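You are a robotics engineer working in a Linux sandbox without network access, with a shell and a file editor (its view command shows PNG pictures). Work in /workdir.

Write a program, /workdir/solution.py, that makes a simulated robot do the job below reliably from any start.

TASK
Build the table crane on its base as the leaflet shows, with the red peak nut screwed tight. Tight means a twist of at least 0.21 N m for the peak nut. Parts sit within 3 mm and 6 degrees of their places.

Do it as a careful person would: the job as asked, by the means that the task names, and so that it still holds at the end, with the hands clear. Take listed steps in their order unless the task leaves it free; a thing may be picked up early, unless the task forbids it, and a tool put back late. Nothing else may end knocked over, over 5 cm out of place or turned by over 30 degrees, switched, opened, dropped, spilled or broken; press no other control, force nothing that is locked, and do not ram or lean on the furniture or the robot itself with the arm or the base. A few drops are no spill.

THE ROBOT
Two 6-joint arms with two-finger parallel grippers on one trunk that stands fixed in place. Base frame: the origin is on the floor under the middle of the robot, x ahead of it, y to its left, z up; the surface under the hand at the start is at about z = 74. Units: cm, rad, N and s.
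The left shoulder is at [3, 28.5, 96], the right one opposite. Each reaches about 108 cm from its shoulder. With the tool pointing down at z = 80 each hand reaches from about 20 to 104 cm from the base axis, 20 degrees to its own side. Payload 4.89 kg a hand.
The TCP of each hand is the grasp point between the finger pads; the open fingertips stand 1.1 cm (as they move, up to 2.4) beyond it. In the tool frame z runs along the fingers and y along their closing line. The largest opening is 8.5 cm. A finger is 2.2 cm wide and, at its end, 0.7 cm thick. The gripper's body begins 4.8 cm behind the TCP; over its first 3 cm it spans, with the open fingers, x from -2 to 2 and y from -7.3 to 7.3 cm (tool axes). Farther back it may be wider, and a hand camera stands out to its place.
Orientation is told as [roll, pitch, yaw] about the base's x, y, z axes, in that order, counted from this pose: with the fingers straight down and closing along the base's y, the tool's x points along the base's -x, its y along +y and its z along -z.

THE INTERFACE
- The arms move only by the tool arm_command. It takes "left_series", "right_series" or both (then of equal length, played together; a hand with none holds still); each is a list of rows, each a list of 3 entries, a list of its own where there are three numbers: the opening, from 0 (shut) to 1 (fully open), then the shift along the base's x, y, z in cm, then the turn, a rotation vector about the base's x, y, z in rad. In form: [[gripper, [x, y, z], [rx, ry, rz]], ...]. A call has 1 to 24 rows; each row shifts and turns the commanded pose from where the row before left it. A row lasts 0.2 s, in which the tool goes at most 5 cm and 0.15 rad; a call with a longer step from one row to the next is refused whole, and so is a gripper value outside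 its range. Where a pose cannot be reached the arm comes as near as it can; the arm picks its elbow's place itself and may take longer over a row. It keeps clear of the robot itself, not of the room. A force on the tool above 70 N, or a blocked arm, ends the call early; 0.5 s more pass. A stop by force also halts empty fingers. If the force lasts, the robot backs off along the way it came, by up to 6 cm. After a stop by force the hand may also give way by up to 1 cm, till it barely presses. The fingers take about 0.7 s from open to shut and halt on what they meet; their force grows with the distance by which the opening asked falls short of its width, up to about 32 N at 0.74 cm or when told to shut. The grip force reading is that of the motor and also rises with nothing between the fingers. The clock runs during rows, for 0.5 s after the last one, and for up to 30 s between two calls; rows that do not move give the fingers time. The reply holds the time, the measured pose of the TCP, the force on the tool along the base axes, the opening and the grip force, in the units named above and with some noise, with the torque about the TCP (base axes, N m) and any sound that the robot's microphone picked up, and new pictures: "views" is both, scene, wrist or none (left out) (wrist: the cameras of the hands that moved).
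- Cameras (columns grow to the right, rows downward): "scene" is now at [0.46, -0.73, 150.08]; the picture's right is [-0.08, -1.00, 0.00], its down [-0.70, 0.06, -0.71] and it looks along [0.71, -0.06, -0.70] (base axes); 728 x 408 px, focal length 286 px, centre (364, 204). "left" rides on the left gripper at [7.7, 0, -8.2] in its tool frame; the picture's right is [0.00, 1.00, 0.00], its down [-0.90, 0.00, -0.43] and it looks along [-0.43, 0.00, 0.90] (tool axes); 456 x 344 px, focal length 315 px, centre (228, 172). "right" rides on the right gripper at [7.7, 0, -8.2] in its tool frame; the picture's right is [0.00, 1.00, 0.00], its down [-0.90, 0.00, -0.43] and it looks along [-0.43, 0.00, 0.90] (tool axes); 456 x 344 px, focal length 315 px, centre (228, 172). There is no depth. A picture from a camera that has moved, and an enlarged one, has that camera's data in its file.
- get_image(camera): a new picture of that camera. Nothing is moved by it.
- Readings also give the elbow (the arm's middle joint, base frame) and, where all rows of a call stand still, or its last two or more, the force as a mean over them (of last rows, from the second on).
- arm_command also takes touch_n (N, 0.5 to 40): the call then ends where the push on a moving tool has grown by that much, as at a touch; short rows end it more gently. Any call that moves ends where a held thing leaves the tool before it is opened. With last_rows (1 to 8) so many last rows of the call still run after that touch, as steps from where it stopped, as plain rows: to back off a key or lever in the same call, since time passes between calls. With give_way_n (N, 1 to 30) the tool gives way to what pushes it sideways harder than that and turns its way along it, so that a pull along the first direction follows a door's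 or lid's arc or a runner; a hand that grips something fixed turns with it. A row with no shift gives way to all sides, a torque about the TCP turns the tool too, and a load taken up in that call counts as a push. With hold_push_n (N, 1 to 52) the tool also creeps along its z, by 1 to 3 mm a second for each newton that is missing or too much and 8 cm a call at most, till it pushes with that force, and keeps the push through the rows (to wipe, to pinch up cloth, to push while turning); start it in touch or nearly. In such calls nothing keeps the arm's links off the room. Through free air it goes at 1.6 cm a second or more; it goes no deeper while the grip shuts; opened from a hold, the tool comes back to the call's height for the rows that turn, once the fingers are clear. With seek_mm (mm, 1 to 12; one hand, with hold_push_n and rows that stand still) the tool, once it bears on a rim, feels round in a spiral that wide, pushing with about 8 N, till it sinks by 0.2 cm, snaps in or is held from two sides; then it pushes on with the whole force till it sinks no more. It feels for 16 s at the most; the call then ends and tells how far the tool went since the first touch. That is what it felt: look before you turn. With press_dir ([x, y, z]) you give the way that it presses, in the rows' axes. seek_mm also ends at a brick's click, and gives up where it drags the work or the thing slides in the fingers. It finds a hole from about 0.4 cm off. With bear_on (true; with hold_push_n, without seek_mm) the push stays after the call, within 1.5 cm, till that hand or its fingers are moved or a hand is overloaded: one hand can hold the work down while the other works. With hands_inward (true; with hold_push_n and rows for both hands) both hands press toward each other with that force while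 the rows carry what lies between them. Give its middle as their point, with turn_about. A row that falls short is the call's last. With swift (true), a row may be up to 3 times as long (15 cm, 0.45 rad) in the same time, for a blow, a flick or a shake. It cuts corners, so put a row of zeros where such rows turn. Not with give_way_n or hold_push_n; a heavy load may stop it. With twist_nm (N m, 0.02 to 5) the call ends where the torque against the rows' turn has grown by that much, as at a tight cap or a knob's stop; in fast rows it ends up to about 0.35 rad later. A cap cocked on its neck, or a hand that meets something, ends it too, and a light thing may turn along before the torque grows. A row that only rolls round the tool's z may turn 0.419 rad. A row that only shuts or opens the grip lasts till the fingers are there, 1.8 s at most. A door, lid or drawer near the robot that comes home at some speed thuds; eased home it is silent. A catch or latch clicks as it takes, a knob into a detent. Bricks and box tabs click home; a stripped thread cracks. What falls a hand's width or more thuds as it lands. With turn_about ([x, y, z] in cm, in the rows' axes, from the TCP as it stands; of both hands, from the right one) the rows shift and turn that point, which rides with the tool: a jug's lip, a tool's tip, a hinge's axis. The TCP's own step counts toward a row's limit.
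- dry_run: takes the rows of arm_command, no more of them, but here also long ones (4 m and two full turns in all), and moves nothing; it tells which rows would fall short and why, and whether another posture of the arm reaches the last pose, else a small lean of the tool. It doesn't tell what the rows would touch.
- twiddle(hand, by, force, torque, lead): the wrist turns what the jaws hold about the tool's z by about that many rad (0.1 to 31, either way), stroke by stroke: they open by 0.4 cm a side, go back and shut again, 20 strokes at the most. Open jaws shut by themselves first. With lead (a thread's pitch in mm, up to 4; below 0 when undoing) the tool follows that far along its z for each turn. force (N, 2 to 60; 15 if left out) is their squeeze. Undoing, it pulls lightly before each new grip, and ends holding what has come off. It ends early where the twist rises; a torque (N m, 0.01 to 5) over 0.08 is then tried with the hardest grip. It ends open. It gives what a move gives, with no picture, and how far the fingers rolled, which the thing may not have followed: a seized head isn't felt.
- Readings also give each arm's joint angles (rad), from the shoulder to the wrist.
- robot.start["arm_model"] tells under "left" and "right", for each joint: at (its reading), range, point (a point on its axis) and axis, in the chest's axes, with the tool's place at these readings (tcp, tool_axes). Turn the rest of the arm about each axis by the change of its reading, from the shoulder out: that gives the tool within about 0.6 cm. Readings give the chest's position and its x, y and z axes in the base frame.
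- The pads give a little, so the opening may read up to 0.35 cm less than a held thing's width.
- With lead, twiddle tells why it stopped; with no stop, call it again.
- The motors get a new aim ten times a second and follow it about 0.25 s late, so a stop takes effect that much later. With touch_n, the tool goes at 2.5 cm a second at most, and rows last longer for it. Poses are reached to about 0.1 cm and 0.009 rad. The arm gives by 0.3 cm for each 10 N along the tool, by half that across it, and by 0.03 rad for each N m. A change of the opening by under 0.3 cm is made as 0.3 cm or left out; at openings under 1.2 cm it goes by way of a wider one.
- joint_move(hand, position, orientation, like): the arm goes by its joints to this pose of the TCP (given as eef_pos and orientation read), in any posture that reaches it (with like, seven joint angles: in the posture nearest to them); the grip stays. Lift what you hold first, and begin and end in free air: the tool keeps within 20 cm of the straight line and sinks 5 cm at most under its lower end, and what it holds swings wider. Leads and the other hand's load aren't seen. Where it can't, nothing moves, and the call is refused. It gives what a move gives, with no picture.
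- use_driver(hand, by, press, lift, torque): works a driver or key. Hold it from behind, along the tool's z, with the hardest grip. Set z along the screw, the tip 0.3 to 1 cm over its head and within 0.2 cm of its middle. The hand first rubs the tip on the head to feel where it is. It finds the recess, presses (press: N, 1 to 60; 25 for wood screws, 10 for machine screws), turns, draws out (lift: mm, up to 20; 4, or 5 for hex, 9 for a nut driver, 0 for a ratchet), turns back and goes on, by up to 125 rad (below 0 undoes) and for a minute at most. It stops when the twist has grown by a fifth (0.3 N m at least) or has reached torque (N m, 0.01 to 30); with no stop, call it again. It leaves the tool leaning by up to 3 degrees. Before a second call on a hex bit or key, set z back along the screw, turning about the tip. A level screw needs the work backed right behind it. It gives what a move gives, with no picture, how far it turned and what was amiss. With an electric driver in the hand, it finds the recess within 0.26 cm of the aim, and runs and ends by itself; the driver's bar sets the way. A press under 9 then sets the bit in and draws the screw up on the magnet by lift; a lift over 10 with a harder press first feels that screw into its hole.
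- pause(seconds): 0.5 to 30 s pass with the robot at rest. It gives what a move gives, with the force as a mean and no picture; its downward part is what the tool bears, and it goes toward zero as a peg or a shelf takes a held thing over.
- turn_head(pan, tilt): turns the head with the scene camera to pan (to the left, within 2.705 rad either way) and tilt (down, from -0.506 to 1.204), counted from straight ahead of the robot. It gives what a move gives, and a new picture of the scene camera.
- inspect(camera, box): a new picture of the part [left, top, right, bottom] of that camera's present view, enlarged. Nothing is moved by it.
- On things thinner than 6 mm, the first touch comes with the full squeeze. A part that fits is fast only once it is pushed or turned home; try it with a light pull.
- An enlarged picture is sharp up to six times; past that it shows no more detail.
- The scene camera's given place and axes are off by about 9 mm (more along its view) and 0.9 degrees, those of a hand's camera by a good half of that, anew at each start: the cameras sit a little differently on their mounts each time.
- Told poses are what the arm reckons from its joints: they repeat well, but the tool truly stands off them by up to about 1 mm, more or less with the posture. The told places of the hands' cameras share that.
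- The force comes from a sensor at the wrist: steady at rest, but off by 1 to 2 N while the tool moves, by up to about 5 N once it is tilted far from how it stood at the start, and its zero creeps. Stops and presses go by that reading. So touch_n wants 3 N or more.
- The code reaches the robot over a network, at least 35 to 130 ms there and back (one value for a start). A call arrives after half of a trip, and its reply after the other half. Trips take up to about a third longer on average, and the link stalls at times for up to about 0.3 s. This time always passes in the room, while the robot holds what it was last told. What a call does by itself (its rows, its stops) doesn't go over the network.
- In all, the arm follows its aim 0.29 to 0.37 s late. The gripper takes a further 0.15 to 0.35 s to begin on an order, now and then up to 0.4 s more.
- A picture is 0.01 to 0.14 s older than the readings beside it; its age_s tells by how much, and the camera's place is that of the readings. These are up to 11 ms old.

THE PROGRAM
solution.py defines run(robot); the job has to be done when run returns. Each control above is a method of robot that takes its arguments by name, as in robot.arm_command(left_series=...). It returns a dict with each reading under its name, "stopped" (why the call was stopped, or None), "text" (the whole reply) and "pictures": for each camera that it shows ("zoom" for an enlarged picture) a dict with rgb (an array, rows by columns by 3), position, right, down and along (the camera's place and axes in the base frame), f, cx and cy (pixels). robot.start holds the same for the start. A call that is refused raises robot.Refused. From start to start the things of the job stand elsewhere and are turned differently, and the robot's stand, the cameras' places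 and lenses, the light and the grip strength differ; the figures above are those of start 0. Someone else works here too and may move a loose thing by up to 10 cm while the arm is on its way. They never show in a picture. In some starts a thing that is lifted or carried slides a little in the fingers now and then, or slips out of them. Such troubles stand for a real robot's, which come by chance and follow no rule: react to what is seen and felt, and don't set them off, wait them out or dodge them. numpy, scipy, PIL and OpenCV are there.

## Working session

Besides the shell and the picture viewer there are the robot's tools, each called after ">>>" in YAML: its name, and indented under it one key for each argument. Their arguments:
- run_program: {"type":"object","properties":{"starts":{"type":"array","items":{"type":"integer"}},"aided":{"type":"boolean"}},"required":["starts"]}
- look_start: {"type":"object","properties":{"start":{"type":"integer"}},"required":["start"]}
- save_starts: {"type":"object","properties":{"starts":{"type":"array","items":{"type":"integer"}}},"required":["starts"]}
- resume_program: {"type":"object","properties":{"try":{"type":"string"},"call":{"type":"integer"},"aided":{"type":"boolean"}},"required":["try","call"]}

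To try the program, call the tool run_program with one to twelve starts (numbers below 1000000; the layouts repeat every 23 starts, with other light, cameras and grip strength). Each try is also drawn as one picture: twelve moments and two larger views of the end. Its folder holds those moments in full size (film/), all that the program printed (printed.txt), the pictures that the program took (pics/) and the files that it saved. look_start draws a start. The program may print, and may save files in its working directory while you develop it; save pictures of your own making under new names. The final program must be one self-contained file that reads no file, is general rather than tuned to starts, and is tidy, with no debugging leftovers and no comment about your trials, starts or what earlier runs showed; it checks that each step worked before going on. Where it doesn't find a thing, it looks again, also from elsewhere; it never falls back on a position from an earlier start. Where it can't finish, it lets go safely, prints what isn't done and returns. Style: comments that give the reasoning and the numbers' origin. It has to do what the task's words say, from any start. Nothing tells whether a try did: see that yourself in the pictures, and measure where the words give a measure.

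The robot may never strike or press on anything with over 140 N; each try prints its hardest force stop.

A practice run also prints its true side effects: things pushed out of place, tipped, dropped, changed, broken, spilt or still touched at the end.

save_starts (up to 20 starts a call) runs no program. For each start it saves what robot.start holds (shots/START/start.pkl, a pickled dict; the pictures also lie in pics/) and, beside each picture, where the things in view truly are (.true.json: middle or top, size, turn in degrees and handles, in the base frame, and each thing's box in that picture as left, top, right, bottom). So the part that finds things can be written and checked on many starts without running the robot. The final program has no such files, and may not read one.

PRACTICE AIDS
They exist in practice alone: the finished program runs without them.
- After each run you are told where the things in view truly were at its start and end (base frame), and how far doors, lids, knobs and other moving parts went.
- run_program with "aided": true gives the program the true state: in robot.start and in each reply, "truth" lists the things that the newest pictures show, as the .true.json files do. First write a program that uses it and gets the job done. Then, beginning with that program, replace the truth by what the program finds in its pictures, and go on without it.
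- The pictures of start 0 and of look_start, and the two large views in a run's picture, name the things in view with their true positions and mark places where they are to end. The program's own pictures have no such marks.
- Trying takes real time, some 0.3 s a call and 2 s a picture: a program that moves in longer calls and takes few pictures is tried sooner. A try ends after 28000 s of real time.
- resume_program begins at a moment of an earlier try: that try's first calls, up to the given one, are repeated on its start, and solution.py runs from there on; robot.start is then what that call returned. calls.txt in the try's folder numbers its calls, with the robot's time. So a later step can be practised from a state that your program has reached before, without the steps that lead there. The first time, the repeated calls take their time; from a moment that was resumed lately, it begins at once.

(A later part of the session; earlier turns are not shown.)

```bash
cd /workdir && cat src/f_plan.py
```

```text
# ------------------------------------------------------------------ planning

MOST_TILT = 62 * DEG    # beyond this the wrist comes down to the table
LEAST_SPARE = .5        # stretch kept in hand, as the elbow is slow near straight
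WAY_ROOM = 1.3          # room kept on the way between places
LOOSE_HEIGHT = 6.6      # the tallest loose part
CARRY = 3.              # what one more carry costs, as against a poor grip or a tilted hand
SAG = 1.                # with the room on a way, this allows for a part that slides 1.5 cm in the fingers
LIFT = 2.5              # height above a grip or a place at which a way begins or ends


def tilts(tools):
    return np.arccos(np.clip(-tools[..., 2, 2], -1, 1))


def level_pads(shape, tools, roll=0.):
    """Whether the pads close about level.  A round part would roll away from others; one with flat sides may lie askew."""
    return np.abs(tools[:, 2, 1]) < (.14 if shape.round else .72) + roll


def backed(tools, distance):
    """Open hands drawn back from a part: straight up, or along the pads where these are more than 15 degrees askew."""
    y = tools[..., :3, 1]
    return shifted(tools, distance * unit(UP - y * y[..., 2:] * (np.abs(y[..., 2:]) > .27)))


def arm_line(arm, A, B):
    """Poses from A to B with the last joint turning evenly, so that it never meets its end stop."""
    roll = arm.rolls(np.array([A, B]))
    angle = abs(roll[1] - roll[0]) + 1.2 * length(A[:3, 2] - B[:3, 2])
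    t = np.linspace(0, 1, int(max(apart(A, B)[0] / 1.2, angle / .07)) + 2)
    mixed = np.multiply.outer(1 - t, A) + np.multiply.outer(t, B)
    return arm.tools(mixed[:, :3, 3], unit(mixed[:, :3, 2]), roll[0] * (1 - t) + roll[1] * t)


def find_way(world, arm, A, B, gap, things, load=None):
    """Legs of a short, free way from A to B, or None.

    If it can, it passes above any loose part, as one may have been moved, and allows for a held part that slides or slips out.
    """
    return way_above(world, arm, A, B, gap, things, load, LOOSE_HEIGHT) or way_above(world, arm, A, B, gap, things, load, 0)


def way_above(world, arm, A, B, gap, things, load, height):
    ends, wary = np.array([A, B]), bool(height) and load is not None

    def rooms(tools, floor=0.):
        return np.array([world.hand_room(arm, shifted(tools, -sag * UP), gap, things, load, floor - sag) for sag in [0] + [SAG] * wary])

    end_room, end_spare = rooms(ends)[:, None], min(arm.spare(ends).min(), LEAST_SPARE) - .05
    rolls = arm.rolls(ends)
    # A part that slipped out beyond the table's front edge would be lost.
    least_x = min(*ends[:, 0, 3], *world.spots[:, 0]) - 2 if wary else 0
    known = {}

    def free(P, Q):
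        key = P.tobytes() + Q.tobytes()
        if key not in known:
            leg = arm_line(arm, P, Q)
            known[key] = None
            if arm.spare(leg).min() > end_spare and leg[:, 0, 3].min() > least_x:
                # Near its ends a way can't have more room than they have.
                away = np.linalg.norm(leg[:, None, :3, 3] - ends[:, :3, 3], axis=2)
                needed = np.minimum(WAY_ROOM, (np.minimum(end_room - .1, .6) + .07 * away).min(2))
                floor = np.clip(1.5 * (np.linalg.norm(leg[:, None, :2, 3] - ends[:, :2, 3], axis=2).min(1) - 5), 0, height)
                if all((rooms(leg[k], floor[k]) >= needed[:, k]).all() for k in (slice(2, None, 5), slice(None))):
                    known[key] = leg
        return known[key]

    def corner(k, d, tilt=1.):
        """End k shifted by d, with that share of its tilt, and drawn in toward the shoulder as far as the reach demands."""
        p = ends[k, :3, 3] + d - np.arange(0, 25, 1.5)[:, None] * unit((ends[k, :3, 3] - arm.root) * [1, 1, 0])
        tools = arm.tools(p, np.tile(unit(ends[k, :3, 2] * [tilt, tilt, 1]), (len(p), 1)), np.full(len(p), rolls[k]))
        return tools[np.argmax(arm.spare(tools) > LEAST_SPARE + .3)]

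    def ways():
        yield [A, B]
        low = min(A[2, 3], B[2, 3])
        levels = world.table + np.array([7, 10, 13, 17, 22, 28, 34, 40, 47])
        for z in levels[levels > low + 1]:
            above = [corner(k, (z - T[2, 3]) * UP) if z > T[2, 3] + .5 else T for k, T in enumerate(ends)]
            yield from ([A, above[0], B], [A, above[1], B], [A, *above, B])
        # A hand that is tilted far may have to be righted before it can swing round.
        for z in levels[levels > low + 4][::2]:
            above = [corner(k, max(z - T[2, 3], 0) * UP) for k, T in enumerate(ends)]
            righted = [corner(k, max(z - T[2, 3], 0) * UP, .4) for k, T in enumerate(ends)]
            yield [A, above[0], *righted, above[1], B]
        # Out from under the jib, or round the tower: corners drawn by lot.
        lots = np.random.default_rng(0)
        exits = [[corner(k, d) for d in lots.uniform([-16, -16, 0], [8, 16, 14], (40, 3))] for k in (0, 1)]
        exits = [[T] + [Q for Q in drawn if free(*[(T, Q), (Q, T)][k]) is not None][:6]
                 for k, (T, drawn) in enumerate(zip(ends, exits))]
        for P, Q, z in itertools.product(*exits, levels[[3, 6, 8]]):
            above = [corner(k, T[:3, 3] - ends[k, :3, 3] + max(z - T[2, 3], 0) * UP) for k, T in enumerate((P, Q))]
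            yield [A, P, *above, Q, B]

    for stops in ways():
        pairs = [(P, Q) for P, Q in zip(stops, stops[1:]) if sum(apart(P, Q)) > 1e-3] or [(A, B)]
        if all(free(P, Q) is not None for P, Q in pairs):
            return [free(P, Q) for P, Q in pairs]
    return None


def stance_costs(world, arm, shape, T, grips, things, rise, rolls=(0,), shut_cost=.6, seating=False):
    """For each grip on a part at T: the cost of the best tool pose (inf if there is none), and that pose.

    The hand has to be free to rise that far from it.  A roll tips the hand about its x axis for more reach;
    the part then rights itself between the closing pads.  shut_cost is paid where the way straight up is barred.
    For seating a part, the fingers need room also while they are closed on it: their tips then stand out farther.
    """
    tips = [pose([0, 0, fingertip(g.width) - .5]) for g in grips]
    rolled = np.array([[g.tool @ tip @ pose([0, 0, -g.width / 2 * abs(a)], turn([a, 0, 0])) @ inverse(tip)
                        for a in rolls] for g, tip in zip(grips, tips)])
    tools = (T @ shape.alike[None, :, None] @ rolled[:, None]).reshape(-1, 4, 4)
    count = len(shape.alike) * len(rolls)
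    roll = np.abs(np.resize(rolls, len(tools)))
    ok = (tilts(tools) < MOST_TILT) & level_pads(shape, tools, roll)
    cost = np.full(len(tools), np.inf)
    high = [t for t in things if t.middle[2] > world.table + LOOSE_HEIGHT]
    for gap in {g.open for g in grips}:
        i = np.flatnonzero(ok & np.repeat([g.open == gap for g in grips], count))
        spare = np.minimum(arm.spare(tools[i]), arm.spare(shifted(tools[i], rise * UP)))
        i, spare = i[spare > LEAST_SPARE], spare[spare > LEAST_SPARE]
        room = np.full(len(i), np.inf)
        for up, closed in [(0, 0), (rise / 2, 0), (rise, 0)] + [(0, 2 * SLACK)] * seating:
            if len(i):
                room = np.minimum(room, world.hand_room(arm, backed(tools[i], up), gap - closed, things))
                i, spare, room = i[room > .15], spare[room > .15], room[room > .15]
        if len(i):
            shut = np.min([world.hand_room(arm, shifted(tools[i], up * UP), gap, high) for up in (7, 12, 17, 22)], 0) < .8
            cost[i] = (.8 * tilts(tools[i]) ** 2 + 8 * roll[i] + .6 * np.maximum(0, 1 - room / .6) + np.where(shut, shut_cost, 0)
                       + .4 * np.maximum(0, 1 - spare / 2.5) + .03 * arm.rolls(tools[i]) ** 2
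                       + .5 * world.blocks_view(shifted(tools[i], rise * UP), high))
    cost, tools = cost.reshape(len(grips), count), tools.reshape(len(grips), count, 4, 4)
    best = cost.argmin(1)
    return cost.min(1), tools[np.arange(len(grips)), best]


def cheapest(options):
    return min(cost.min() for cost, _ in options.values())


class Move:
    """One carry: a hand takes a part with a grip at pick and lets go of it at place; if final, that is on the crane.

    A move without a place is a rough pinch, after which the part is set down as well as may be.
    """

    def __init__(self, cost, hand, thing, grip, pick, place, final):
        self.cost, self.hand, self.thing, self.grip = cost, hand, thing, grip
        self.pick, self.place, self.final = pick, place, final


class Planner:
    def __init__(self, world, hands):
        self.world, self.hands = world, hands
        self.cleared = {}    # for each part, where it lay when it was last found to stay within reach
        self.failed = []     # tool poses at which something went wrong

    def next_move(self):
        """The next carry: one that tidies up or makes room for later steps if that is needed, else one that serves this step."""
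        world, number, step = self.world, len(self.world.crane), self.world.step
        for thing in world.loose():
            thing.vague |= sum(length(tool[:3, 3] - thing.middle) < 3 for tool in self.failed) > 2
        for thing in world.awkward():
            move = None if thing.vague else self.put_aside(thing)
            move = move or self.pinch(thing) or self.make_room(thing)
            if move:
                return move
        # The base can be taken by its spigot until the first mast covers that.
        move = number in (1, MAST) and self.bring_base() or step.name in ('mast', 'deck', 'jib') and self.rescue()
        if move:
            return move
        places = self.places(number, world.things)
        picks = {thing: self.picks(thing, world.others(thing)) for thing in world.loose(step.name)}
        moves = [move for thing in picks for move in self.direct(thing, picks[thing], places)]
        for move in sorted(moves, key=lambda move: move.cost)[:6]:
            if self.passable(move, picks[move.thing], step.depth + 1):
                return move
        # Either the place is hemmed in, or the parts lie badly.
        least = cheapest(self.places(number, world.others(*world.loose())))
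        if np.isinf(least):
            raise Stuck("no hand reaches the %s's place" % step.name)
        if cheapest(places) > least + 1:
            thing = min(world.loose(), key=lambda t: length(t.middle - world.place[:3, 3]) - t.shape.radius)
            move = self.put_aside(thing) or self.pinch(thing)
            if move:
                return move
        for thing in picks:
            move = self.detour(thing, picks[thing], places) or self.make_room(thing) or self.pinch(thing)
            if move:
                return move
        raise Stuck(('no hand can take the %s to its place' if picks else 'the %s is nowhere to be seen') % step.name)

    def passable(self, move, picks, rise):
        """Whether there are ways to the part and on to its place.  If there is none to it, that pick is struck off."""
        world, hand, shape, above = self.world, move.hand, move.thing.shape, backed(move.pick, LIFT)
        if not find_way(world, hand.arm, hand.rest, above, move.grip.open, world.things):
            costs, tools = picks[hand]
            costs[np.abs(tools - move.pick)[:, :3, :3].max((1, 2)) < .1] = np.inf
            return False
        return bool(find_way(world, hand.arm, above, shifted(move.place, rise * UP), move.grip.width,
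                             world.others(move.thing), carried(shape, move.grip.tool)))

    def places(self, number, things, crane=None):
        """Options to put in the part with this number.  The wrist turns the nut, so that has to be held from straight above."""
        step, part = self.world.steps[number - 1], (crane or self.world.foreseen())[number]
        return self.options(part.shape, part.pose, things, step.depth + 1, .01 if step.name == 'nut' else math.pi, seating=True)

    def put_aside(self, thing):
        """A move to a spot where a part can be had when its turn comes."""
        world, number = self.world, last_turn(thing.shape)
        ahead = world.foreseen()[len(world.crane):number]
        places = self.places(number, world.others(*world.loose()) + ahead)
        return self.detour(thing, self.picks(thing, world.others(thing)), places, ahead)

    def rescue(self):
        """A move for a part that the growing crane would shut in."""
        world = self.world
        for thing in world.loose():
            number = last_turn(thing.shape)
            if number > len(world.crane) and length(thing.middle - self.cleared.get(thing, 0)) > .5:
                gone = [t for t in world.loose() if last_turn(t.shape) < number]
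                then = world.others(thing, *gone) + world.foreseen()[len(world.crane):number]
                self.cleared[thing] = thing.middle
                # A grip that only just works may not work by then; at a cost of 1.3 the hand is tilted by about 50 degrees.
                now = cheapest(self.picks(thing, world.others(thing, *gone)))
                fair = self.within_reach(thing, then, max(1.3, now + .5))
                move = None if fair else self.put_aside(thing) or self.make_room(thing)
                if move:
                    del self.cleared[thing]
                    return move
        return None

    def within_reach(self, thing, things, limit=np.inf):
        """Whether a hand can take a part, at less than that cost, and bring it out."""
        for hand, (cost, tools) in self.picks(thing, things).items():
            for k in np.argsort(cost)[:2]:
                grip = thing.shape.grips[k]
                if cost[k] < limit and find_way(self.world, hand.arm, shifted(tools[k], LIFT * UP), hand.rest, grip.width,
                                              things, carried(thing.shape, grip.tool)):
                    return True
        return False

    def make_room(self, thing):
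        """A move that takes a neighbour away, if neighbours are what keeps the hands off a part."""
        world = self.world
        gaps = {t: world.part_room(thing, [t]) + length(t.middle - thing.middle) / 5 for t in world.loose() if t is not thing}
        near = sorted((t for t in gaps if gaps[t] < 6), key=gaps.get)
        if self.within_reach(thing, world.others(thing)) or not self.within_reach(thing, world.others(thing, *near)):
            return None
        alone = [t for t in near if self.within_reach(thing, world.others(thing, t))]
        return next(filter(None, map(self.put_aside, alone + near)), None)

    def bring_base(self):
        """A move that slides the base, as little as may be, to where the hands reach all of the crane."""
        world = self.world
        base = world.crane[0]
        fixed = world.others(*world.crane, *world.loose())

        def serves(T, margin):
            """The hands need some reach to spare, to look at the parts from above their places."""
            crane = world.foreseen(shifted(T, [margin, 0, 0]))
            return all(cheapest(self.places(n, fixed + crane[:n], crane)) < 1.1 for n in (10, 13, 15, 14, 11, 12))

        def in_the_way(shift):
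            path = [Thing(base.shape, shifted(base.pose, t * shift)) for t in np.linspace(0, 1, int(length(shift)) + 2)[1:]]
            return [t for t in world.others(*world.crane) if world.part_room(t, path) < min(.8, world.part_room(t, [base]) - .05)]

        if serves(base.pose, 1.5):
            return None
        shifts = grid(np.arange(-19.5, 1, 1.5), np.arange(-15, 16, 1.5), (0,))
        # Putting a part out of the way counts as much as 4 cm more of sliding.
        blocks = [in_the_way(shift) for shift in shifts]
        for k in np.argsort([length(shift) + 4 * len(things) for shift, things in zip(shifts, blocks)]):
            T = shifted(base.pose, shifts[k])
            if not set(blocks[k]) & set(fixed) and serves(T, 2.5) and serves(T, 1.5):
                if blocks[k]:
                    move = self.put_aside(blocks[k][0])
                else:
                    things = world.others(base)
                    picks = self.picks(base, things)
                    hand = min(picks, key=lambda h: picks[h][0].min())
                    best = picks[hand][0].argmin()
                    pick = picks[hand][1][best]
                    move = Move(0, hand, base, base.shape.grips[best], pick, shifted(pick, shifts[k]), False)
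                if move and np.isfinite(move.cost):
                    return move
        return None

    def options(self, shape, T, things, rise=LIFT, pitch=math.pi, **more):
        """For each hand, the cost of every grip on a part at T, and the tool poses."""
        ks = [k for k, g in enumerate(shape.grips) if g.pitch <= pitch]
        found = {}
        for hand in self.hands:
            cost, tools = np.full(len(shape.grips), np.inf), np.zeros((len(shape.grips), 4, 4))
            cost[ks], tools[ks] = stance_costs(self.world, hand.arm, shape, T, [shape.grips[k] for k in ks], things, rise, **more)
            found[hand] = (cost + self.penalties(tools), tools)
        return found

    def picks(self, thing, things):
        """Options to take a part where it is, with rolled hands if no level hand does well."""
        found = self.options(thing.shape, thing.pose, things)
        if cheapest(found) > .8:
            found = self.options(thing.shape, thing.pose, things, rolls=np.arange(-15, 16, 5) * DEG)
        own = np.array([g.cost for g in thing.shape.grips])
        return {hand: (cost + own, tools) for hand, (cost, tools) in found.items()}

    def direct(self, thing, picks, places):
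        """Moves that take a part to its place with one grip, the best first."""
        moves = []
        for hand in self.hands:
            cost = picks[hand][0] + places[hand][0]
            moves += [Move(cost[k], hand, thing, thing.shape.grips[k], picks[hand][1][k], places[hand][1][k], True)
                      for k in np.argsort(cost)[:4] if np.isfinite(cost[k])]
        return sorted(moves, key=lambda move: move.cost)

    def free_spots(self, thing, things, count=14):
        """Well spaced spots on the table; first those with much room that are near the part, in easy reach and clear of the edge."""
        points = np.c_[self.world.spots, np.full(len(self.world.spots), self.world.table)]
        room = np.full(len(points), 9. + thing.shape.radius)
        for other in things:
            room = np.minimum(room, np.linalg.norm(points[:, None, :2] - other.balls[0][:, ::3, :2], axis=2).min(1))
        merit = (room - .08 * np.linalg.norm(points - thing.middle, axis=1) - .15 * np.maximum(points[:, 0] - 74, 0)
                 - .6 * self.world.risk(thing.shape, points))
        spots = []
        while len(spots) < count and merit.max() > -np.inf:
            spots.append(points[merit.argmax()])
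            merit[np.linalg.norm(points - spots[-1], axis=1) < 6] = -np.inf
        return spots

    def detour(self, thing, picks, places, ahead=()):
        """A move that sets a part down where, or as, it is fewer carries from its place.

        ahead: parts of the crane that will stand by then.
        """
        shape, world = thing.shape, self.world
        own = np.array([g.cost for g in shape.grips])
        levels = np.array([rest_costs(shape, k) for k in range(len(shape.rests))])
        # What is still to pay once the part is held with a grip: its place, or another rest and so on.
        onward = {hand: places[hand][0] + own for hand in self.hands}
        for _ in shape.rests:
            from_rest = (levels + np.minimum(*onward.values())).min(1)
            by_table = (levels + from_rest[:, None]).min(0) + own + CARRY
            onward = {hand: np.minimum(cost, by_table) for hand, cost in onward.items()}
        now, then = world.others(thing), world.others(thing) + list(ahead)
        ideals = (levels + np.minimum(*(cost for cost, _ in picks.values()))).min(1) + from_rest
        spots = self.free_spots(thing, then)
        best = None
        for r in np.argsort(ideals):
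            for rank, spot in enumerate(spots):
                if np.isinf(ideals[r]) or best and best.cost < ideals[r] + .15 * rank:
                    break
                for yaw in np.arange(0, 360, 30) * DEG:
                    T = lying(shape, shape.rests[r], yaw, spot)
                    if world.part_room(Thing(shape, T), then) < 1.5:
                        continue
                    cost, hand, k, tool = self.best_stance(shape, T, now, levels[r], {h: picks[h][0] for h in picks})
                    if np.isfinite(cost) and not (best and cost + from_rest[r] > best.cost):
                        cost += self.best_stance(shape, T, then, levels[r], onward, shut_cost=5)[0] + .05 * rank
                        move = Move(cost, hand, thing, shape.grips[k], picks[hand][1][k], tool, False)
                        if cost < (best.cost if best else np.inf) and self.passable(move, picks, LIFT):
                            best = move
        return best

    def pinch(self, thing):
        """A move that takes a part anyhow, when none of its own grips leads anywhere."""
        world, grips = self.world, list_pinches(thing)
        for k in range(0, min(len(grips), 1500), 150):
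            moves = []
            for hand in self.hands:
                costs, tools = stance_costs(world, hand.arm, thing.shape, thing.pose, grips[k:k + 150], world.things, LIFT)
                moves += [Move(cost + grip.cost, hand, thing, grip, tool, None, False)
                          for cost, grip, tool in zip(costs + self.penalties(tools), grips[k:], tools) if np.isfinite(cost)]
            for move in sorted(moves, key=lambda move: move.cost)[:12]:
                # Should the part slip out, the pads mustn't shut on something else.
                arm, gaps = move.hand.arm, np.arange(0, move.grip.width, 1.5)
                if (all(world.hand_room(arm, move.pick[None], gap, world.others(thing))[0] > -.3 for gap in gaps)
                        and find_way(world, arm, move.hand.rest, backed(move.pick, LIFT), move.grip.open, world.things)):
                    return move
        return None

    def way_in(self, hand, place):
        """A level leg, just over the table, that takes the held part away from the edge and leaves a way on to place; or None."""
        world, arm, thing, things = self.world, hand.arm, hand.holds, self.world.others(hand.holds)
        start, shifts = shifted(hand.tool, .6 * UP), grid(np.arange(-16, 17, 2), np.arange(-16, 17, 2), (0,))
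        gains = (world.risk(thing.shape, thing.middle[None]) - world.risk(thing.shape, thing.middle + shifts)
                 - .3 * np.linalg.norm(shifts, axis=1))
        for k in np.argsort(-gains)[:(gains > 2).sum()]:
            leg = line(start, shifted(start, shifts[k]))
            # The room has to grow with the distance from the start, and the leg mustn't end under the jib.
            room = world.hand_room(arm, np.r_[leg, shifted(leg[-1], np.outer([7, 14, 21], UP))], hand.gap, things, hand.load, -9)
            needed = np.minimum(WAY_ROOM, min(room[0] - .1, .6) + .035 * np.arange(len(room)))
            if ((room > needed).all() and arm.spare(leg).min() > LEAST_SPARE
                    and find_way(world, arm, shifted(leg[-1], LIFT * UP), place, hand.gap, things, hand.load)):
                return leg
        return None

    def way_down(self, hand):
        """The tool pose at which a hand sets down what it holds: in a rest, as near to one as the hand can turn it, or as it was."""
        world, thing, things = self.world, hand.holds, self.world.others(hand.holds)
        shape, gap = thing.shape, hand.width + 2 * SLACK
        costs, downs = release_costs(shape, hand.grip[:3, :3])
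        # Where the fingers stand out beyond the part, it has to fall the last bit.
        balls = hand_balls(gap)
        falls = (apply(hand.grip, balls[:, :3]) @ downs.T + balls[:, 3:]).max(0) + .25 - (shape.corners @ downs.T).max(0)
        falls, spots = np.maximum(falls, 0), self.free_spots(thing, things, 8)
        for k, spot in itertools.product(np.argsort(costs + 1.5 * falls)[:12], spots):
            poses = lying(shape, shape.lowered(downs[k]), np.arange(0, 360, 30) * DEG, spot + falls[k] * UP)
            tools = poses[[world.part_room(Thing(shape, T), things) > 2 for T in poses]] @ hand.grip
            tools = tools[hand.arm.spare(shifted(tools, 2 * LIFT * UP)) > 2] if len(tools) else tools
            for tool in sorted(tools, key=lambda T: apart(T, hand.tool)[1]):
                if (world.hand_room(hand.arm, shifted(tool, np.outer([0, LIFT, 9], UP)), gap, things).min() > .15
                        and find_way(world, hand.arm, shifted(hand.tool, LIFT * UP), shifted(tool, LIFT * UP), hand.gap, things, hand.load)):
                    return tool
        return hand.origin

    def penalties(self, tools):
        """Tool poses at which something went wrong before are tried again only if nothing else is nearly as good."""
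        return sum((np.abs(tools - tool)[:, :3] < [.3, .3, .3, 1.5]).all((1, 2)) for tool in self.failed)

    def best_stance(self, shape, T, things, least, dues, **more):
        """Tries the most promising grips on a part at T.  Gives cost (with its dues), hand, grip number and tool pose."""
        best = (np.inf, None, None, None)
        for hand in self.hands:
            promise = least + dues[hand]
            ks = [k for k in np.argsort(promise)[:6] if np.isfinite(promise[k])]
            if ks:
                cost, tools = stance_costs(self.world, hand.arm, shape, T, [shape.grips[k] for k in ks], things, LIFT, **more)
                cost += dues[hand][ks]
                if cost.min() < best[0]:
                    best = (cost.min(), hand, ks[cost.argmin()], tools[cost.argmin()])
        return best


def lying(shape, rest, yaw, spot):
    """The pose of a part in one of its rests, with its middle over a spot."""
    T = spin(yaw) @ rest
    return shifted(T, spot - apply(T, shape.middle[None])[..., 0, :] * [1, 1, 0])


@functools.lru_cache(None)
def rest_costs(shape, number):
    """What each grip costs at the least on a part in one of its rests on an empty table."""
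    costs = []
    for grip in shape.grips:
        tools = shape.rests[number] @ shape.alike @ grip.tool
        balls = hand_balls(grip.open)
        low = (apply(tools, balls[:, :3])[..., 2] - balls[:, 3]).min(1)
        ok = (tilts(tools) < MOST_TILT) & level_pads(shape, tools) & (low > .15)
        costs.append(np.where(ok, .8 * tilts(tools) ** 2, np.inf).min())
    return np.array(costs)


@functools.lru_cache(None)
def rest_dues(shape):
    """For each direction that points down in a rest: the angle to the nearest rest from which the part's own grips lead to its usual one."""
    grips = np.isfinite([rest_costs(shape, k) for k in range(len(shape.rests))])
    handy = shape.downs[np.linalg.matrix_power(grips @ grips.T, 4)[0]].reshape(-1, 3)
    return np.arccos(np.minimum(shape.downs.reshape(-1, 3) @ handy.T, 1).max(1))


def release_costs(shape, axes):
    """Costs of letting go of a part with one or another direction of it pointing down, and these directions.

    axes: the tool's, in the part's frame.  The part should be near a handy rest, and should lie low so that it can't fall far.
    """
    t, a = grid(np.arange(0, 61, 10) * DEG, np.arange(0, 360, 15) * DEG)[23:].T
    rests = shape.downs.reshape(-1, 3)
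    downs = np.vstack([rests, np.c_[np.sin(t) * np.cos(a), np.sin(t) * np.sin(a), np.cos(t)] @ axes.T])
    tilt, askew = (np.arccos(np.clip(x, -1, 1)) for x in (downs @ axes[:, 2], (downs @ rests.T).max(1)))
    height = ((shape.corners - shape.middle) @ downs.T).max(0)
    costs = 2 * (askew + rest_dues(shape)[(downs @ rests.T).argmax(1)]) + .3 * height + .3 * tilt ** 2
    return np.where(tilt < MOST_TILT, costs, np.inf), downs


def list_pinches(thing):
    """Grips on any two opposite patches of a part as it lies, the best first: firm, near its middle, and fit to right it."""
    shape, axes = thing.shape, thing.pose[:3, :3]
    skin, up = shape.skin[np.linalg.norm(shape.skin - shape.middle, axis=1) < 8] - shape.middle, axes[2]
    # The pads close level, or along one of the part's own axes.
    lines = np.vstack([spin(np.arange(0, 360, 20) * DEG)[:, :3, 0] @ axes, np.eye(3), -np.eye(3)])
    grips = []
    for y, pitch in itertools.product(lines[np.abs(lines @ up) < .72], np.array([0, -25, 25, -50, 50]) * DEG):
        z = turn(pitch * y) @ unit((y @ up) * y - up)
        R = np.c_[np.cross(y, z), y, z]
        points, turning = skin @ R, release_costs(shape, R)[0].min()
        for x in np.arange(-5.6, 5.7, .7):
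            strip = points[np.abs(points[:, 0] - x) < 1.1]
            for tip in strip[:, 2].min() + np.array([.7, 1.3, 2.2, 3.2, 4.4]) if len(strip) else ():
                under = strip[(strip[:, 2] < tip) & (strip[:, 2] > tip - 3.75)]
                low, high = under[:, 1].min(initial=0), under[:, 1].max(initial=0)
                one, other = under[under[:, 1] < low + .15, ::2], under[under[:, 1] > high - .15, ::2]
                if 1 < high - low < 7 and len(one) and len(other):
                    # How far the two patches face each other; the pads' friction holds an offset of a fifth of the width.
                    facing = np.minimum(one.max(0), other.max(0)) - np.maximum(one.min(0), other.min(0))
                    if facing.min() > -.2 * (high - low):
                        width = math.ceil(4 * (high - low)) / 4
                        tool = pose(shape.middle + R @ [x, (low + high) / 2, tip - fingertip(width)], R)
                        lever = length(np.vstack([one, other]).mean(0))
                        grips.append(Grip(tool, width, turning + .2 * lever - .7 * np.minimum(facing, 1).sum()))
    return sorted(grips, key=lambda grip: grip.cost)
```

```bash
cd /workdir && cat src/h_search.py
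```

```text
# ---------------------------------------------------------------- searching

# How far a fit may shift and turn a part: along x, y and z, then about them.
RESTING = np.array([1, 1, .05, .02, .02, .3])        # on a known floor
LAID = np.array([1, 1, .03, .006, .006, .3])         # in a known rest on the table
LEANING = np.array([1, 1, 1, .3, .3, .3])
IN_HAND = np.array([.3, .1, .3, .02, .15, .02])      # held; in the tool's axes
SLID = np.array([.005, .1, .3, .005, .003, .005])    # held, and only slid down the pads
ASIDE = np.array([.02, .1, .05, .005, .003, .005])   # held, and taken a little off its middle
GOOD = .5      # a true pose scores 0.6 to 0.95
SURE = .78     # a wrong one doesn't score as much as this
ABSENT = .36   # an empty place scores less than this
# The table as far as the arms reach, in cells of 0.5 cm.
CELLS = np.dstack(np.meshgrid(np.arange(35, 125, .5), np.arange(-80, 80, .5), indexing='ij'))


@functools.lru_cache(None)
def leanings(shape):
    """A part's rests, and poses like them for directions 25 degrees apart that may point down."""
    k = np.arange(66) + .5
    z, angle = 1 - k / 33, k * math.pi * (3 - math.sqrt(5))
    poses = list(shape.rests)
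    for down in np.c_[np.sqrt(1 - z ** 2) * np.cos(angle), np.sqrt(1 - z ** 2) * np.sin(angle), z]:
        # Symmetry makes many of them one, and nothing stands on end that is as long as the jib.
        known = -(np.array(poses)[:, None] @ shape.alike)[..., 2, :3]
        if (known @ down).max() < math.cos(15 * DEG) and ((shape.corners - shape.middle) @ down).max() < 6:
            poses.append(shape.lowered(down))
    return np.array(poses)


def at_height(cells, z):
    return np.dstack([cells, np.full(cells.shape[:2], z)])


def stencils(shape, outlines, size, band):
    """For each colour of a part: where a picture should show it, and a band round that where it shouldn't."""
    colours = list(dict.fromkeys(['any'] + [colour for _, colour in shape.pieces]))
    label = np.zeros(size[::-1], np.uint8)
    for (_, colour), pixels in zip(shape.pieces, outlines):
        fill(label, pixels, colours.index(colour) + 1)
    for number, colour in enumerate(colours[1:], 2):
        inside = label == number
        near = cv2.dilate(inside.view(np.uint8), np.ones((2 * band + 1,) * 2, np.uint8)) > 0
        yield colour, inside, near & ~inside & (label != 1)


def judge(shape, T, sights, expected=False, held=False):
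    """How well the views bear out a part at T (0 to 1), and how many whole views of it that rests on.

    Its edges have to show, and its colour has to stand out from what is round it.  A part that is expected there,
    in the hand or on the crane, often has its like behind it, so it only has to show its colour.
    """
    sums, edges, seen = {}, np.zeros(2), 0.
    for sight in sights:
        view = sight.view
        marks = Marks(sight, shape, T).match(.1)
        if marks.shown < .1:
            continue
        seen += marks.shown
        edges += marks.lengths @ (marks.strength * ramp(np.abs(marks.offsets), 2, 1)), marks.lengths.sum()
        outlines = [view.project(apply(T, corners))[0] for corners, _ in shape.pieces]
        depth = view.project(apply(T, shape.middle[None]))[1][0]
        band = max(2, round(.35 * view.f / max(depth, 5)))
        low, high = np.clip([np.vstack(outlines).min(0) - band, np.vstack(outlines).max(0) + band + 2], 0, view.size).astype(int)
        pixels = np.dstack(np.meshgrid(np.arange(low[0], high[0]), np.arange(low[1], high[1])))
        for colour, *areas in stencils(shape, [o - low for o in outlines], high - low, band):
            likeness, shown = sight.evidence(colour, pixels, depth - .5)
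            if expected:
                likeness = sample(view.colours['held stone' if held and colour == 'stone' else colour], pixels) * areas[0]
                shown = sample(sight.front, pixels) > depth - .5
            sums[colour] = sums.get(colour, 0) + np.array([[likeness[a & shown].sum(), (a & shown).sum()] for a in areas])
    contrasts = [np.subtract(*(s[:, 0] / (s[:, 1] + 1))) for s in sums.values() if s[0, 1] > 15]
    if not contrasts:
        return 0., 0.
    return math.sqrt(max(np.mean(contrasts), 0) * edges[0] / (edges[1] + 1)), seen


def slid_poses(shape, T, sight, count=5):
    """Poses to which a held part may have slid from T, by a sweep over all that the pads allow: those with most edges in place."""
    view, axes = sight.view, sight.view.tool[:3, :3]
    du, dv = (cv2.Sobel(view.image, -1, k, 1 - k, scale=1 / 8) for k in (1, 0))
    # For 8 directions: where an edge runs across that direction, widened to half a step of the sweep.
    maps = [ramp(np.linalg.norm(math.cos(a) * du + math.sin(a) * dv, axis=2), .02, .07) for a in np.arange(8) * math.pi / 8]
    maps = np.vstack([cv2.GaussianBlur(cv2.dilate(m, np.ones((3, 3))), (0, 0), 1.5) for m in maps])
    shifts = grid(np.arange(-1, 1.01, .1), (0,), np.arange(-.8, 1.51, .1))
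    pivot, found = apply(view.tool, [[0, 0, 1.5]])[0], []
    for angle in np.arange(-42, 43, 3) * DEG:
        turned = nudged(T, np.array([0, 0, 0, 0, angle, 0]), pivot, axes)
        marks = Marks(sight, shape, turned)
        if len(marks.points):
            pixels = np.clip(view.project(apply(turned, marks.points) + (shifts @ axes.T)[:, None])[0], 0, view.size - 1)
            pixels[..., 1] += np.round(np.arctan2(*marks.normals.T[::-1]) * 8 / math.pi) % 8 * view.size[1]
            scores = sample(maps, pixels) @ marks.lengths / marks.lengths.sum()
            found.append((scores.max(), shifted(turned, axes @ shifts[scores.argmax()])))
    return [T for _, T in sorted(found, key=first)[-count:]]


def find_in_hand(shape, T, sights):
    """The score and pose of a held part that was at T, from views with one tool pose.

    They leave its distance in doubt by 0.15 cm, which is worse than the grip was known.  So the part is taken to have
    stayed, or to have slid straight down, unless another pose scores clearly better.  Nothing makes it rise.
    """
    axes = sights[0].view.tool[:3, :3]
    level = unit(np.cross(axes[:, 1], UP))
    plumb = np.c_[level, axes[:, 1], np.cross(level, axes[:, 1])]

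    def moved(P):
        return Thing(shape, P).middle - Thing(shape, T).middle

    found = [(.025 * down, fit(shape, shifted(T, -down * UP), sights, SLID, (.2, .12, .08), plumb)) for down in (0, .3, .6, .9)]
    for down in (0, .3, .6):
        P = fit(shape, shifted(T, -down * UP), sights, ASIDE, (.2, .12, .08), plumb)
        found.append((.05 * abs(moved(P)[2]) + 4 * (moved(P) @ level) ** 2, P))
    for start in [T] + slid_poses(shape, T, sights[0]):
        P = fit(shape, start, sights, IN_HAND, (.25, .15, .08), axes)
        found.append((.07 + .03 * apart(P, T)[0] + .15 * apart(P, T)[1], P))
    scores = [judge(shape, P, sights, True, True)[0] for _, P in found]
    k = np.argmax([score - handicap - .3 * max(moved(P)[2] - .1, 0) for score, (handicap, P) in zip(scores, found)])
    return scores[k], found[k][1]


def find_leaning(shape, T, sights):
    """The best score and pose for a part that leans on the rim of its seat at T."""
    starts = [shifted(T @ pose(R=turn(angle * axis)), .3 * UP) for angle in (-.4, -.2, .2, .4) for axis in np.eye(3)[:2]]
    poses = [fit(shape, start, sights, LEANING / 3) for start in starts]
    return max(((judge(shape, P, sights, True)[0], P) for P in poses), key=first)


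class Gauge:
    """Tells how far the crane's top has given way at the next place since a first view.

    Pressed beside the tower's axis, the deck and all on it tip as one on the edge of the last mast.
    """

    def __init__(self, world, view):
        self.world, self.parts = world, world.crane[JIB - 1:]
        self.top, self.point = joined(self.parts, world.place[:3, 3]), world.place[:3, 3]
        arm = (self.point - self.parts[0].pose[:3, 3]) * [1, 1, 0]
        self.outward, self.lever = unit(arm), length(arm) - 2.2
        self.start = np.eye(4)
        self.clarity, self.start = self.find(self.sight(view), 0, [.1, .1, .05, .01, .01, .02])

    def sight(self, view):
        return Sight(view, self.world.others(*self.parts))

    def find(self, sight, angle, doubt):
        """The share of the top's edges that are in place, and its pose, fitted from a start that is tipped by an angle."""
        T = turned_about(self.start, self.parts[0].pose[:3, 3] + 2.2 * self.outward, turn(angle * np.cross(UP, self.outward)))
        found = []
        for reaches in ((.2, .12, .08), (.4, .2, .12, .08))[:1 + (angle == 0)]:
            P = fit(self.top, T, [sight], doubt, reaches)
            marks = Marks(sight, self.top, P).match(.1)
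            found.append((marks.lengths @ (marks.strength * ramp(np.abs(marks.offsets), 1.5, .5)) / (marks.lengths.sum() + 1), P))
        return max(found, key=first)

    def read(self, view):
        """The shift of the place, or None if the top isn't found again."""
        sight = self.sight(view)
        # A fit draws the edges in from 0.1 cm.  The nut's peak is 8 cm from the pivot.
        angles = np.arange(13) * .09 / max(self.lever, 8)
        clarity, T = max((self.find(sight, angle, [.1, .1, .02, .004, .004, .02]) for angle in angles), key=first)
        note('gauge', self.clarity, clarity, (apply(T, [self.point]) - apply(self.start, [self.point]))[0] @ np.c_[self.outward, np.cross(UP, self.outward), UP])
        return (apply(T, [self.point]) - apply(self.start, [self.point]))[0] if clarity > .65 * self.clarity else None


def joined(parts, middle):
    """Several things as one shape in the base frame, with all that a fit needs."""
    whole = Shape('top', 1, 'any')
    for part in parts:
        T, edges = part.pose, part.shape.edges
        whole.edges.append(np.c_[apply(T, edges[:, :3]), (edges[:, 3:12].reshape(-1, 3) @ T[:3, :3].T).reshape(-1, 9), edges[:, 12:]])
        whole.hulls += [(planes @ inverse(T), apply(T, corners), colour) for planes, corners, colour in part.shape.hulls]
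    whole.edges, whole.middle = np.vstack(whole.edges), middle
    return whole


def vote(sights, colour, z):
    """For each cell at height z: its mean likeness to a colour over the views that show it."""
    total, count = 0, 0
    for sight in sights:
        likeness, shown = sight.evidence(colour, *sight.view.project(at_height(CELLS, z)))
        total, count = total + likeness * shown, count + shown
    return (total / np.maximum(count, 1)).astype(np.float32)


def table_inset(sights, z):
    """For each cell, how far it lies inside the outline of the table's green; negative outside."""
    green = cv2.erode((vote(sights, 'table', z) > .6).view(np.uint8), np.ones((5, 5), np.uint8))
    top = np.zeros_like(green)
    if green.any():
        cv2.fillConvexPoly(top, cv2.convexHull(cv2.findNonZero(green)), 1)
    # Along with the specks, the erosion took 1 cm off the outline.
    return 1 + .5 * (cv2.distanceTransform(top, cv2.DIST_L2, 5) - cv2.distanceTransform(1 - top, cv2.DIST_L2, 5))


def patches(shape, sights, floor, area):
    """Middles of the patches of a part's colour that no known thing explains, the strongest first."""
    width = min(.25 * shape.radius, 1.5)
    votes = vote(sights, shape.colour, floor + 1.2) * area
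    # Taking off a wider mean leaves little of a patch that is far larger than the part.
    votes = cv2.GaussianBlur(votes, (0, 0), width / .5) - cv2.GaussianBlur(votes, (0, 0), (width + shape.radius) / .5)
    while votes.max() > .27:
        peak = CELLS[np.unravel_index(votes.argmax(), votes.shape)]
        near = np.linalg.norm(CELLS - peak, axis=2) < shape.radius
        # The mean of the joined cells is nearer to the part's middle than the peak is.
        labels = cv2.connectedComponents(((votes > .4 * votes.max()) & near).view(np.uint8))[1]
        joined = labels == labels.flat[votes.argmax()]
        yield CELLS[joined].mean(0)
        votes[joined | (np.linalg.norm(CELLS - peak, axis=2) < 3 * width)] = 0


def rough_poses(shape, sights, spot, floor, rests, count):
    """Tries a part at every yaw and place round a spot, against views redrawn as seen from above.  Gives the best poses."""
    scale, z = np.clip(22 / shape.radius, 3, 8), floor + 1.2
    span = 2 * math.pi / shape.turns if len(rests) == 1 and lean(rests[0]) < .1 else 2 * math.pi
    yaws = np.linspace(0, span, math.ceil(span / min(.7 / shape.radius, .2)), endpoint=False)
    poses = lying(shape, np.array(rests)[:, None], yaws, np.r_[spot, floor]).reshape(-1, 4, 4)
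    play = int(max(.6 * shape.radius, 1.5) * scale)
    scores = np.zeros((len(poses), 2 * play + 1, 2 * play + 1), np.float32)
    for sight in sights:
        eye, most = sight.view.camera[:3, 3], 1.5 * shape.radius + 3
        outlines = []
        for corners, _ in shape.pieces:
            rays = apply(poses, corners) - eye
            outlines.append(scale * np.clip(eye[:2] + rays[..., :2] * (z - eye[2]) / np.minimum(rays[..., 2:], -1) - spot, -most, most))
        half = int(max(np.abs(o).max() for o in outlines)) + 4
        steps = np.arange(-half - play, half + play + 1) / scale
        pixels, depth = sight.view.project(at_height(spot + np.dstack(np.meshgrid(steps, steps)), z))
        windows = {}
        for k in range(len(poses)):
            for colour, inside, band in stencils(shape, [o[k] + half for o in outlines], (2 * half + 1,) * 2, 3):
                if colour not in windows:
                    likeness, shown = sight.evidence(colour, pixels, depth)
                    windows[colour] = (likeness - .5) * shown
                weights = inside / (inside.sum() + 20) - band / (band.sum() + 20)
                scores[k] += cv2.matchTemplate(windows[colour], weights.astype(np.float32), cv2.TM_CCORR)
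    best = scores.max((1, 2)).reshape(len(rests), -1)
    peaks = np.flatnonzero((best >= np.roll(best, 1, 1)) & (best >= np.roll(best, -1, 1)) & (best > max(.7 * best.max(), 0)))
    found = []
    for k in peaks[np.argsort(-best.flat[peaks])]:
        row, column = np.unravel_index(scores[k].argmax(), scores[k].shape)
        T = shifted(poses[k], np.array([column - play, row - play, 0]) / scale)
        if len(found) < count and all(apart(shape.likest(T, other), other)[1] > .25 for other in found):
            found.append(T)
    return found


def best_sights(sights, point, count=3):
    """The views that show a point freely, steeply and from near."""
    merits = []
    for sight in sights:
        pixels, depth = sight.view.project(point + grid((-2, 0, 2), (-2, 0, 2), (0,))[None])
        steep = unit(sight.view.camera[:3, 3] - point)[2]
        shown = (sample(sight.front, pixels, cv2.INTER_NEAREST) > depth - 1).mean()
        merits.append(shown ** 2 * steep / math.sqrt(depth.mean()) * (steep > .45) * (shown > .3) * (depth.min() > 9))
    return [sights[i] for i in np.argsort(merits)[::-1][:count] if merits[i] > 0]


def merit(shape, T, sights):
    """The score of a pose; less where under half of the part is in view."""
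    score, seen = judge(shape, T, sights)
    return score * min(seen / .5, 1)


def search(shape, sights, floor, area):
    """For each patch of a part's colour within an area: the score and best pose for the part lying there as it usually does."""
    for spot in itertools.islice(patches(shape, sights, floor, area), 10):
        chosen = best_sights(sights, np.r_[spot, floor + 1.2])
        poses = [fit(shape, T, chosen, RESTING) for T in rough_poses(shape, chosen, spot, floor, shape.rests[:1], 4)] if chosen else []
        if poses:
            yield max(((merit(shape, T, chosen), T) for T in poses), key=first)


def search_tumbled(shape, sights, spot, floor, unlikely):
    """The score and best pose for a part that may lie any way at a spot.  unlikely(T) is taken off each pose's score."""
    chosen = best_sights(sights, np.r_[spot, floor + 1.2], 4)
    if not chosen:
        return 0, None

    def refined(T):
        T = fit(shape, T, chosen, LEANING, (.4, .25, .15, .1))
        return merit(shape, T, chosen) - unlikely(T), T

    # The rough poses may be 15 degrees off.  The outline of the colour draws them in from farther than the edges would.
    reaches = np.array([1, .7, .5, .3]) * min(.3 * shape.radius + .4, 2.5)
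    starts = [fit(shape, T, chosen, LEANING, reaches, by_colour=True) for T in rough_poses(shape, chosen, spot, floor, leanings(shape), 8)]
    score, T = max(map(refined, starts + rough_poses(shape, chosen, spot, floor, shape.rests, 3)), key=first, default=(0, None))
    if T is None:
        return 0, None
    return max([(score, T)] + [refined(T @ other) for other in shape.lookalikes[1:]], key=first)


def find_leaflet(sights, z):
    """The pose of the leaflet's foot, or None: the nearest straight edge of white that is far longer than any grey part."""
    paper = (vote(sights, 'paper', z) > .5).view(np.uint8)
    starts = CELLS[1:][paper[1:] > paper[:-1]]
    lines = []
    for angle in np.arange(-30, 31) * DEG:
        depth = starts @ [math.cos(angle), math.sin(angle)]
        lines += [starts[np.abs(depth - d) < .6] for d in np.unique((2 * depth).round()) / 2]
    lines = [points for points in lines if len(np.unique(points[:, 1])) > 44]
    if not lines:
        return None
    nearest = min(points[:, 0].mean() for points in lines)
    points = max((points for points in lines if points[:, 0].mean() < nearest + 1.5), key=len)
    slope, offset = np.polyfit(points[:, 1], points[:, 0], 1)
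    y = np.percentile(points[:, 1], [5, 95]).mean()
    return pose([offset + slope * y - .25, y, z], turn(-math.atan(slope) * UP) @ turn([0, 16 * DEG, 0]))
```

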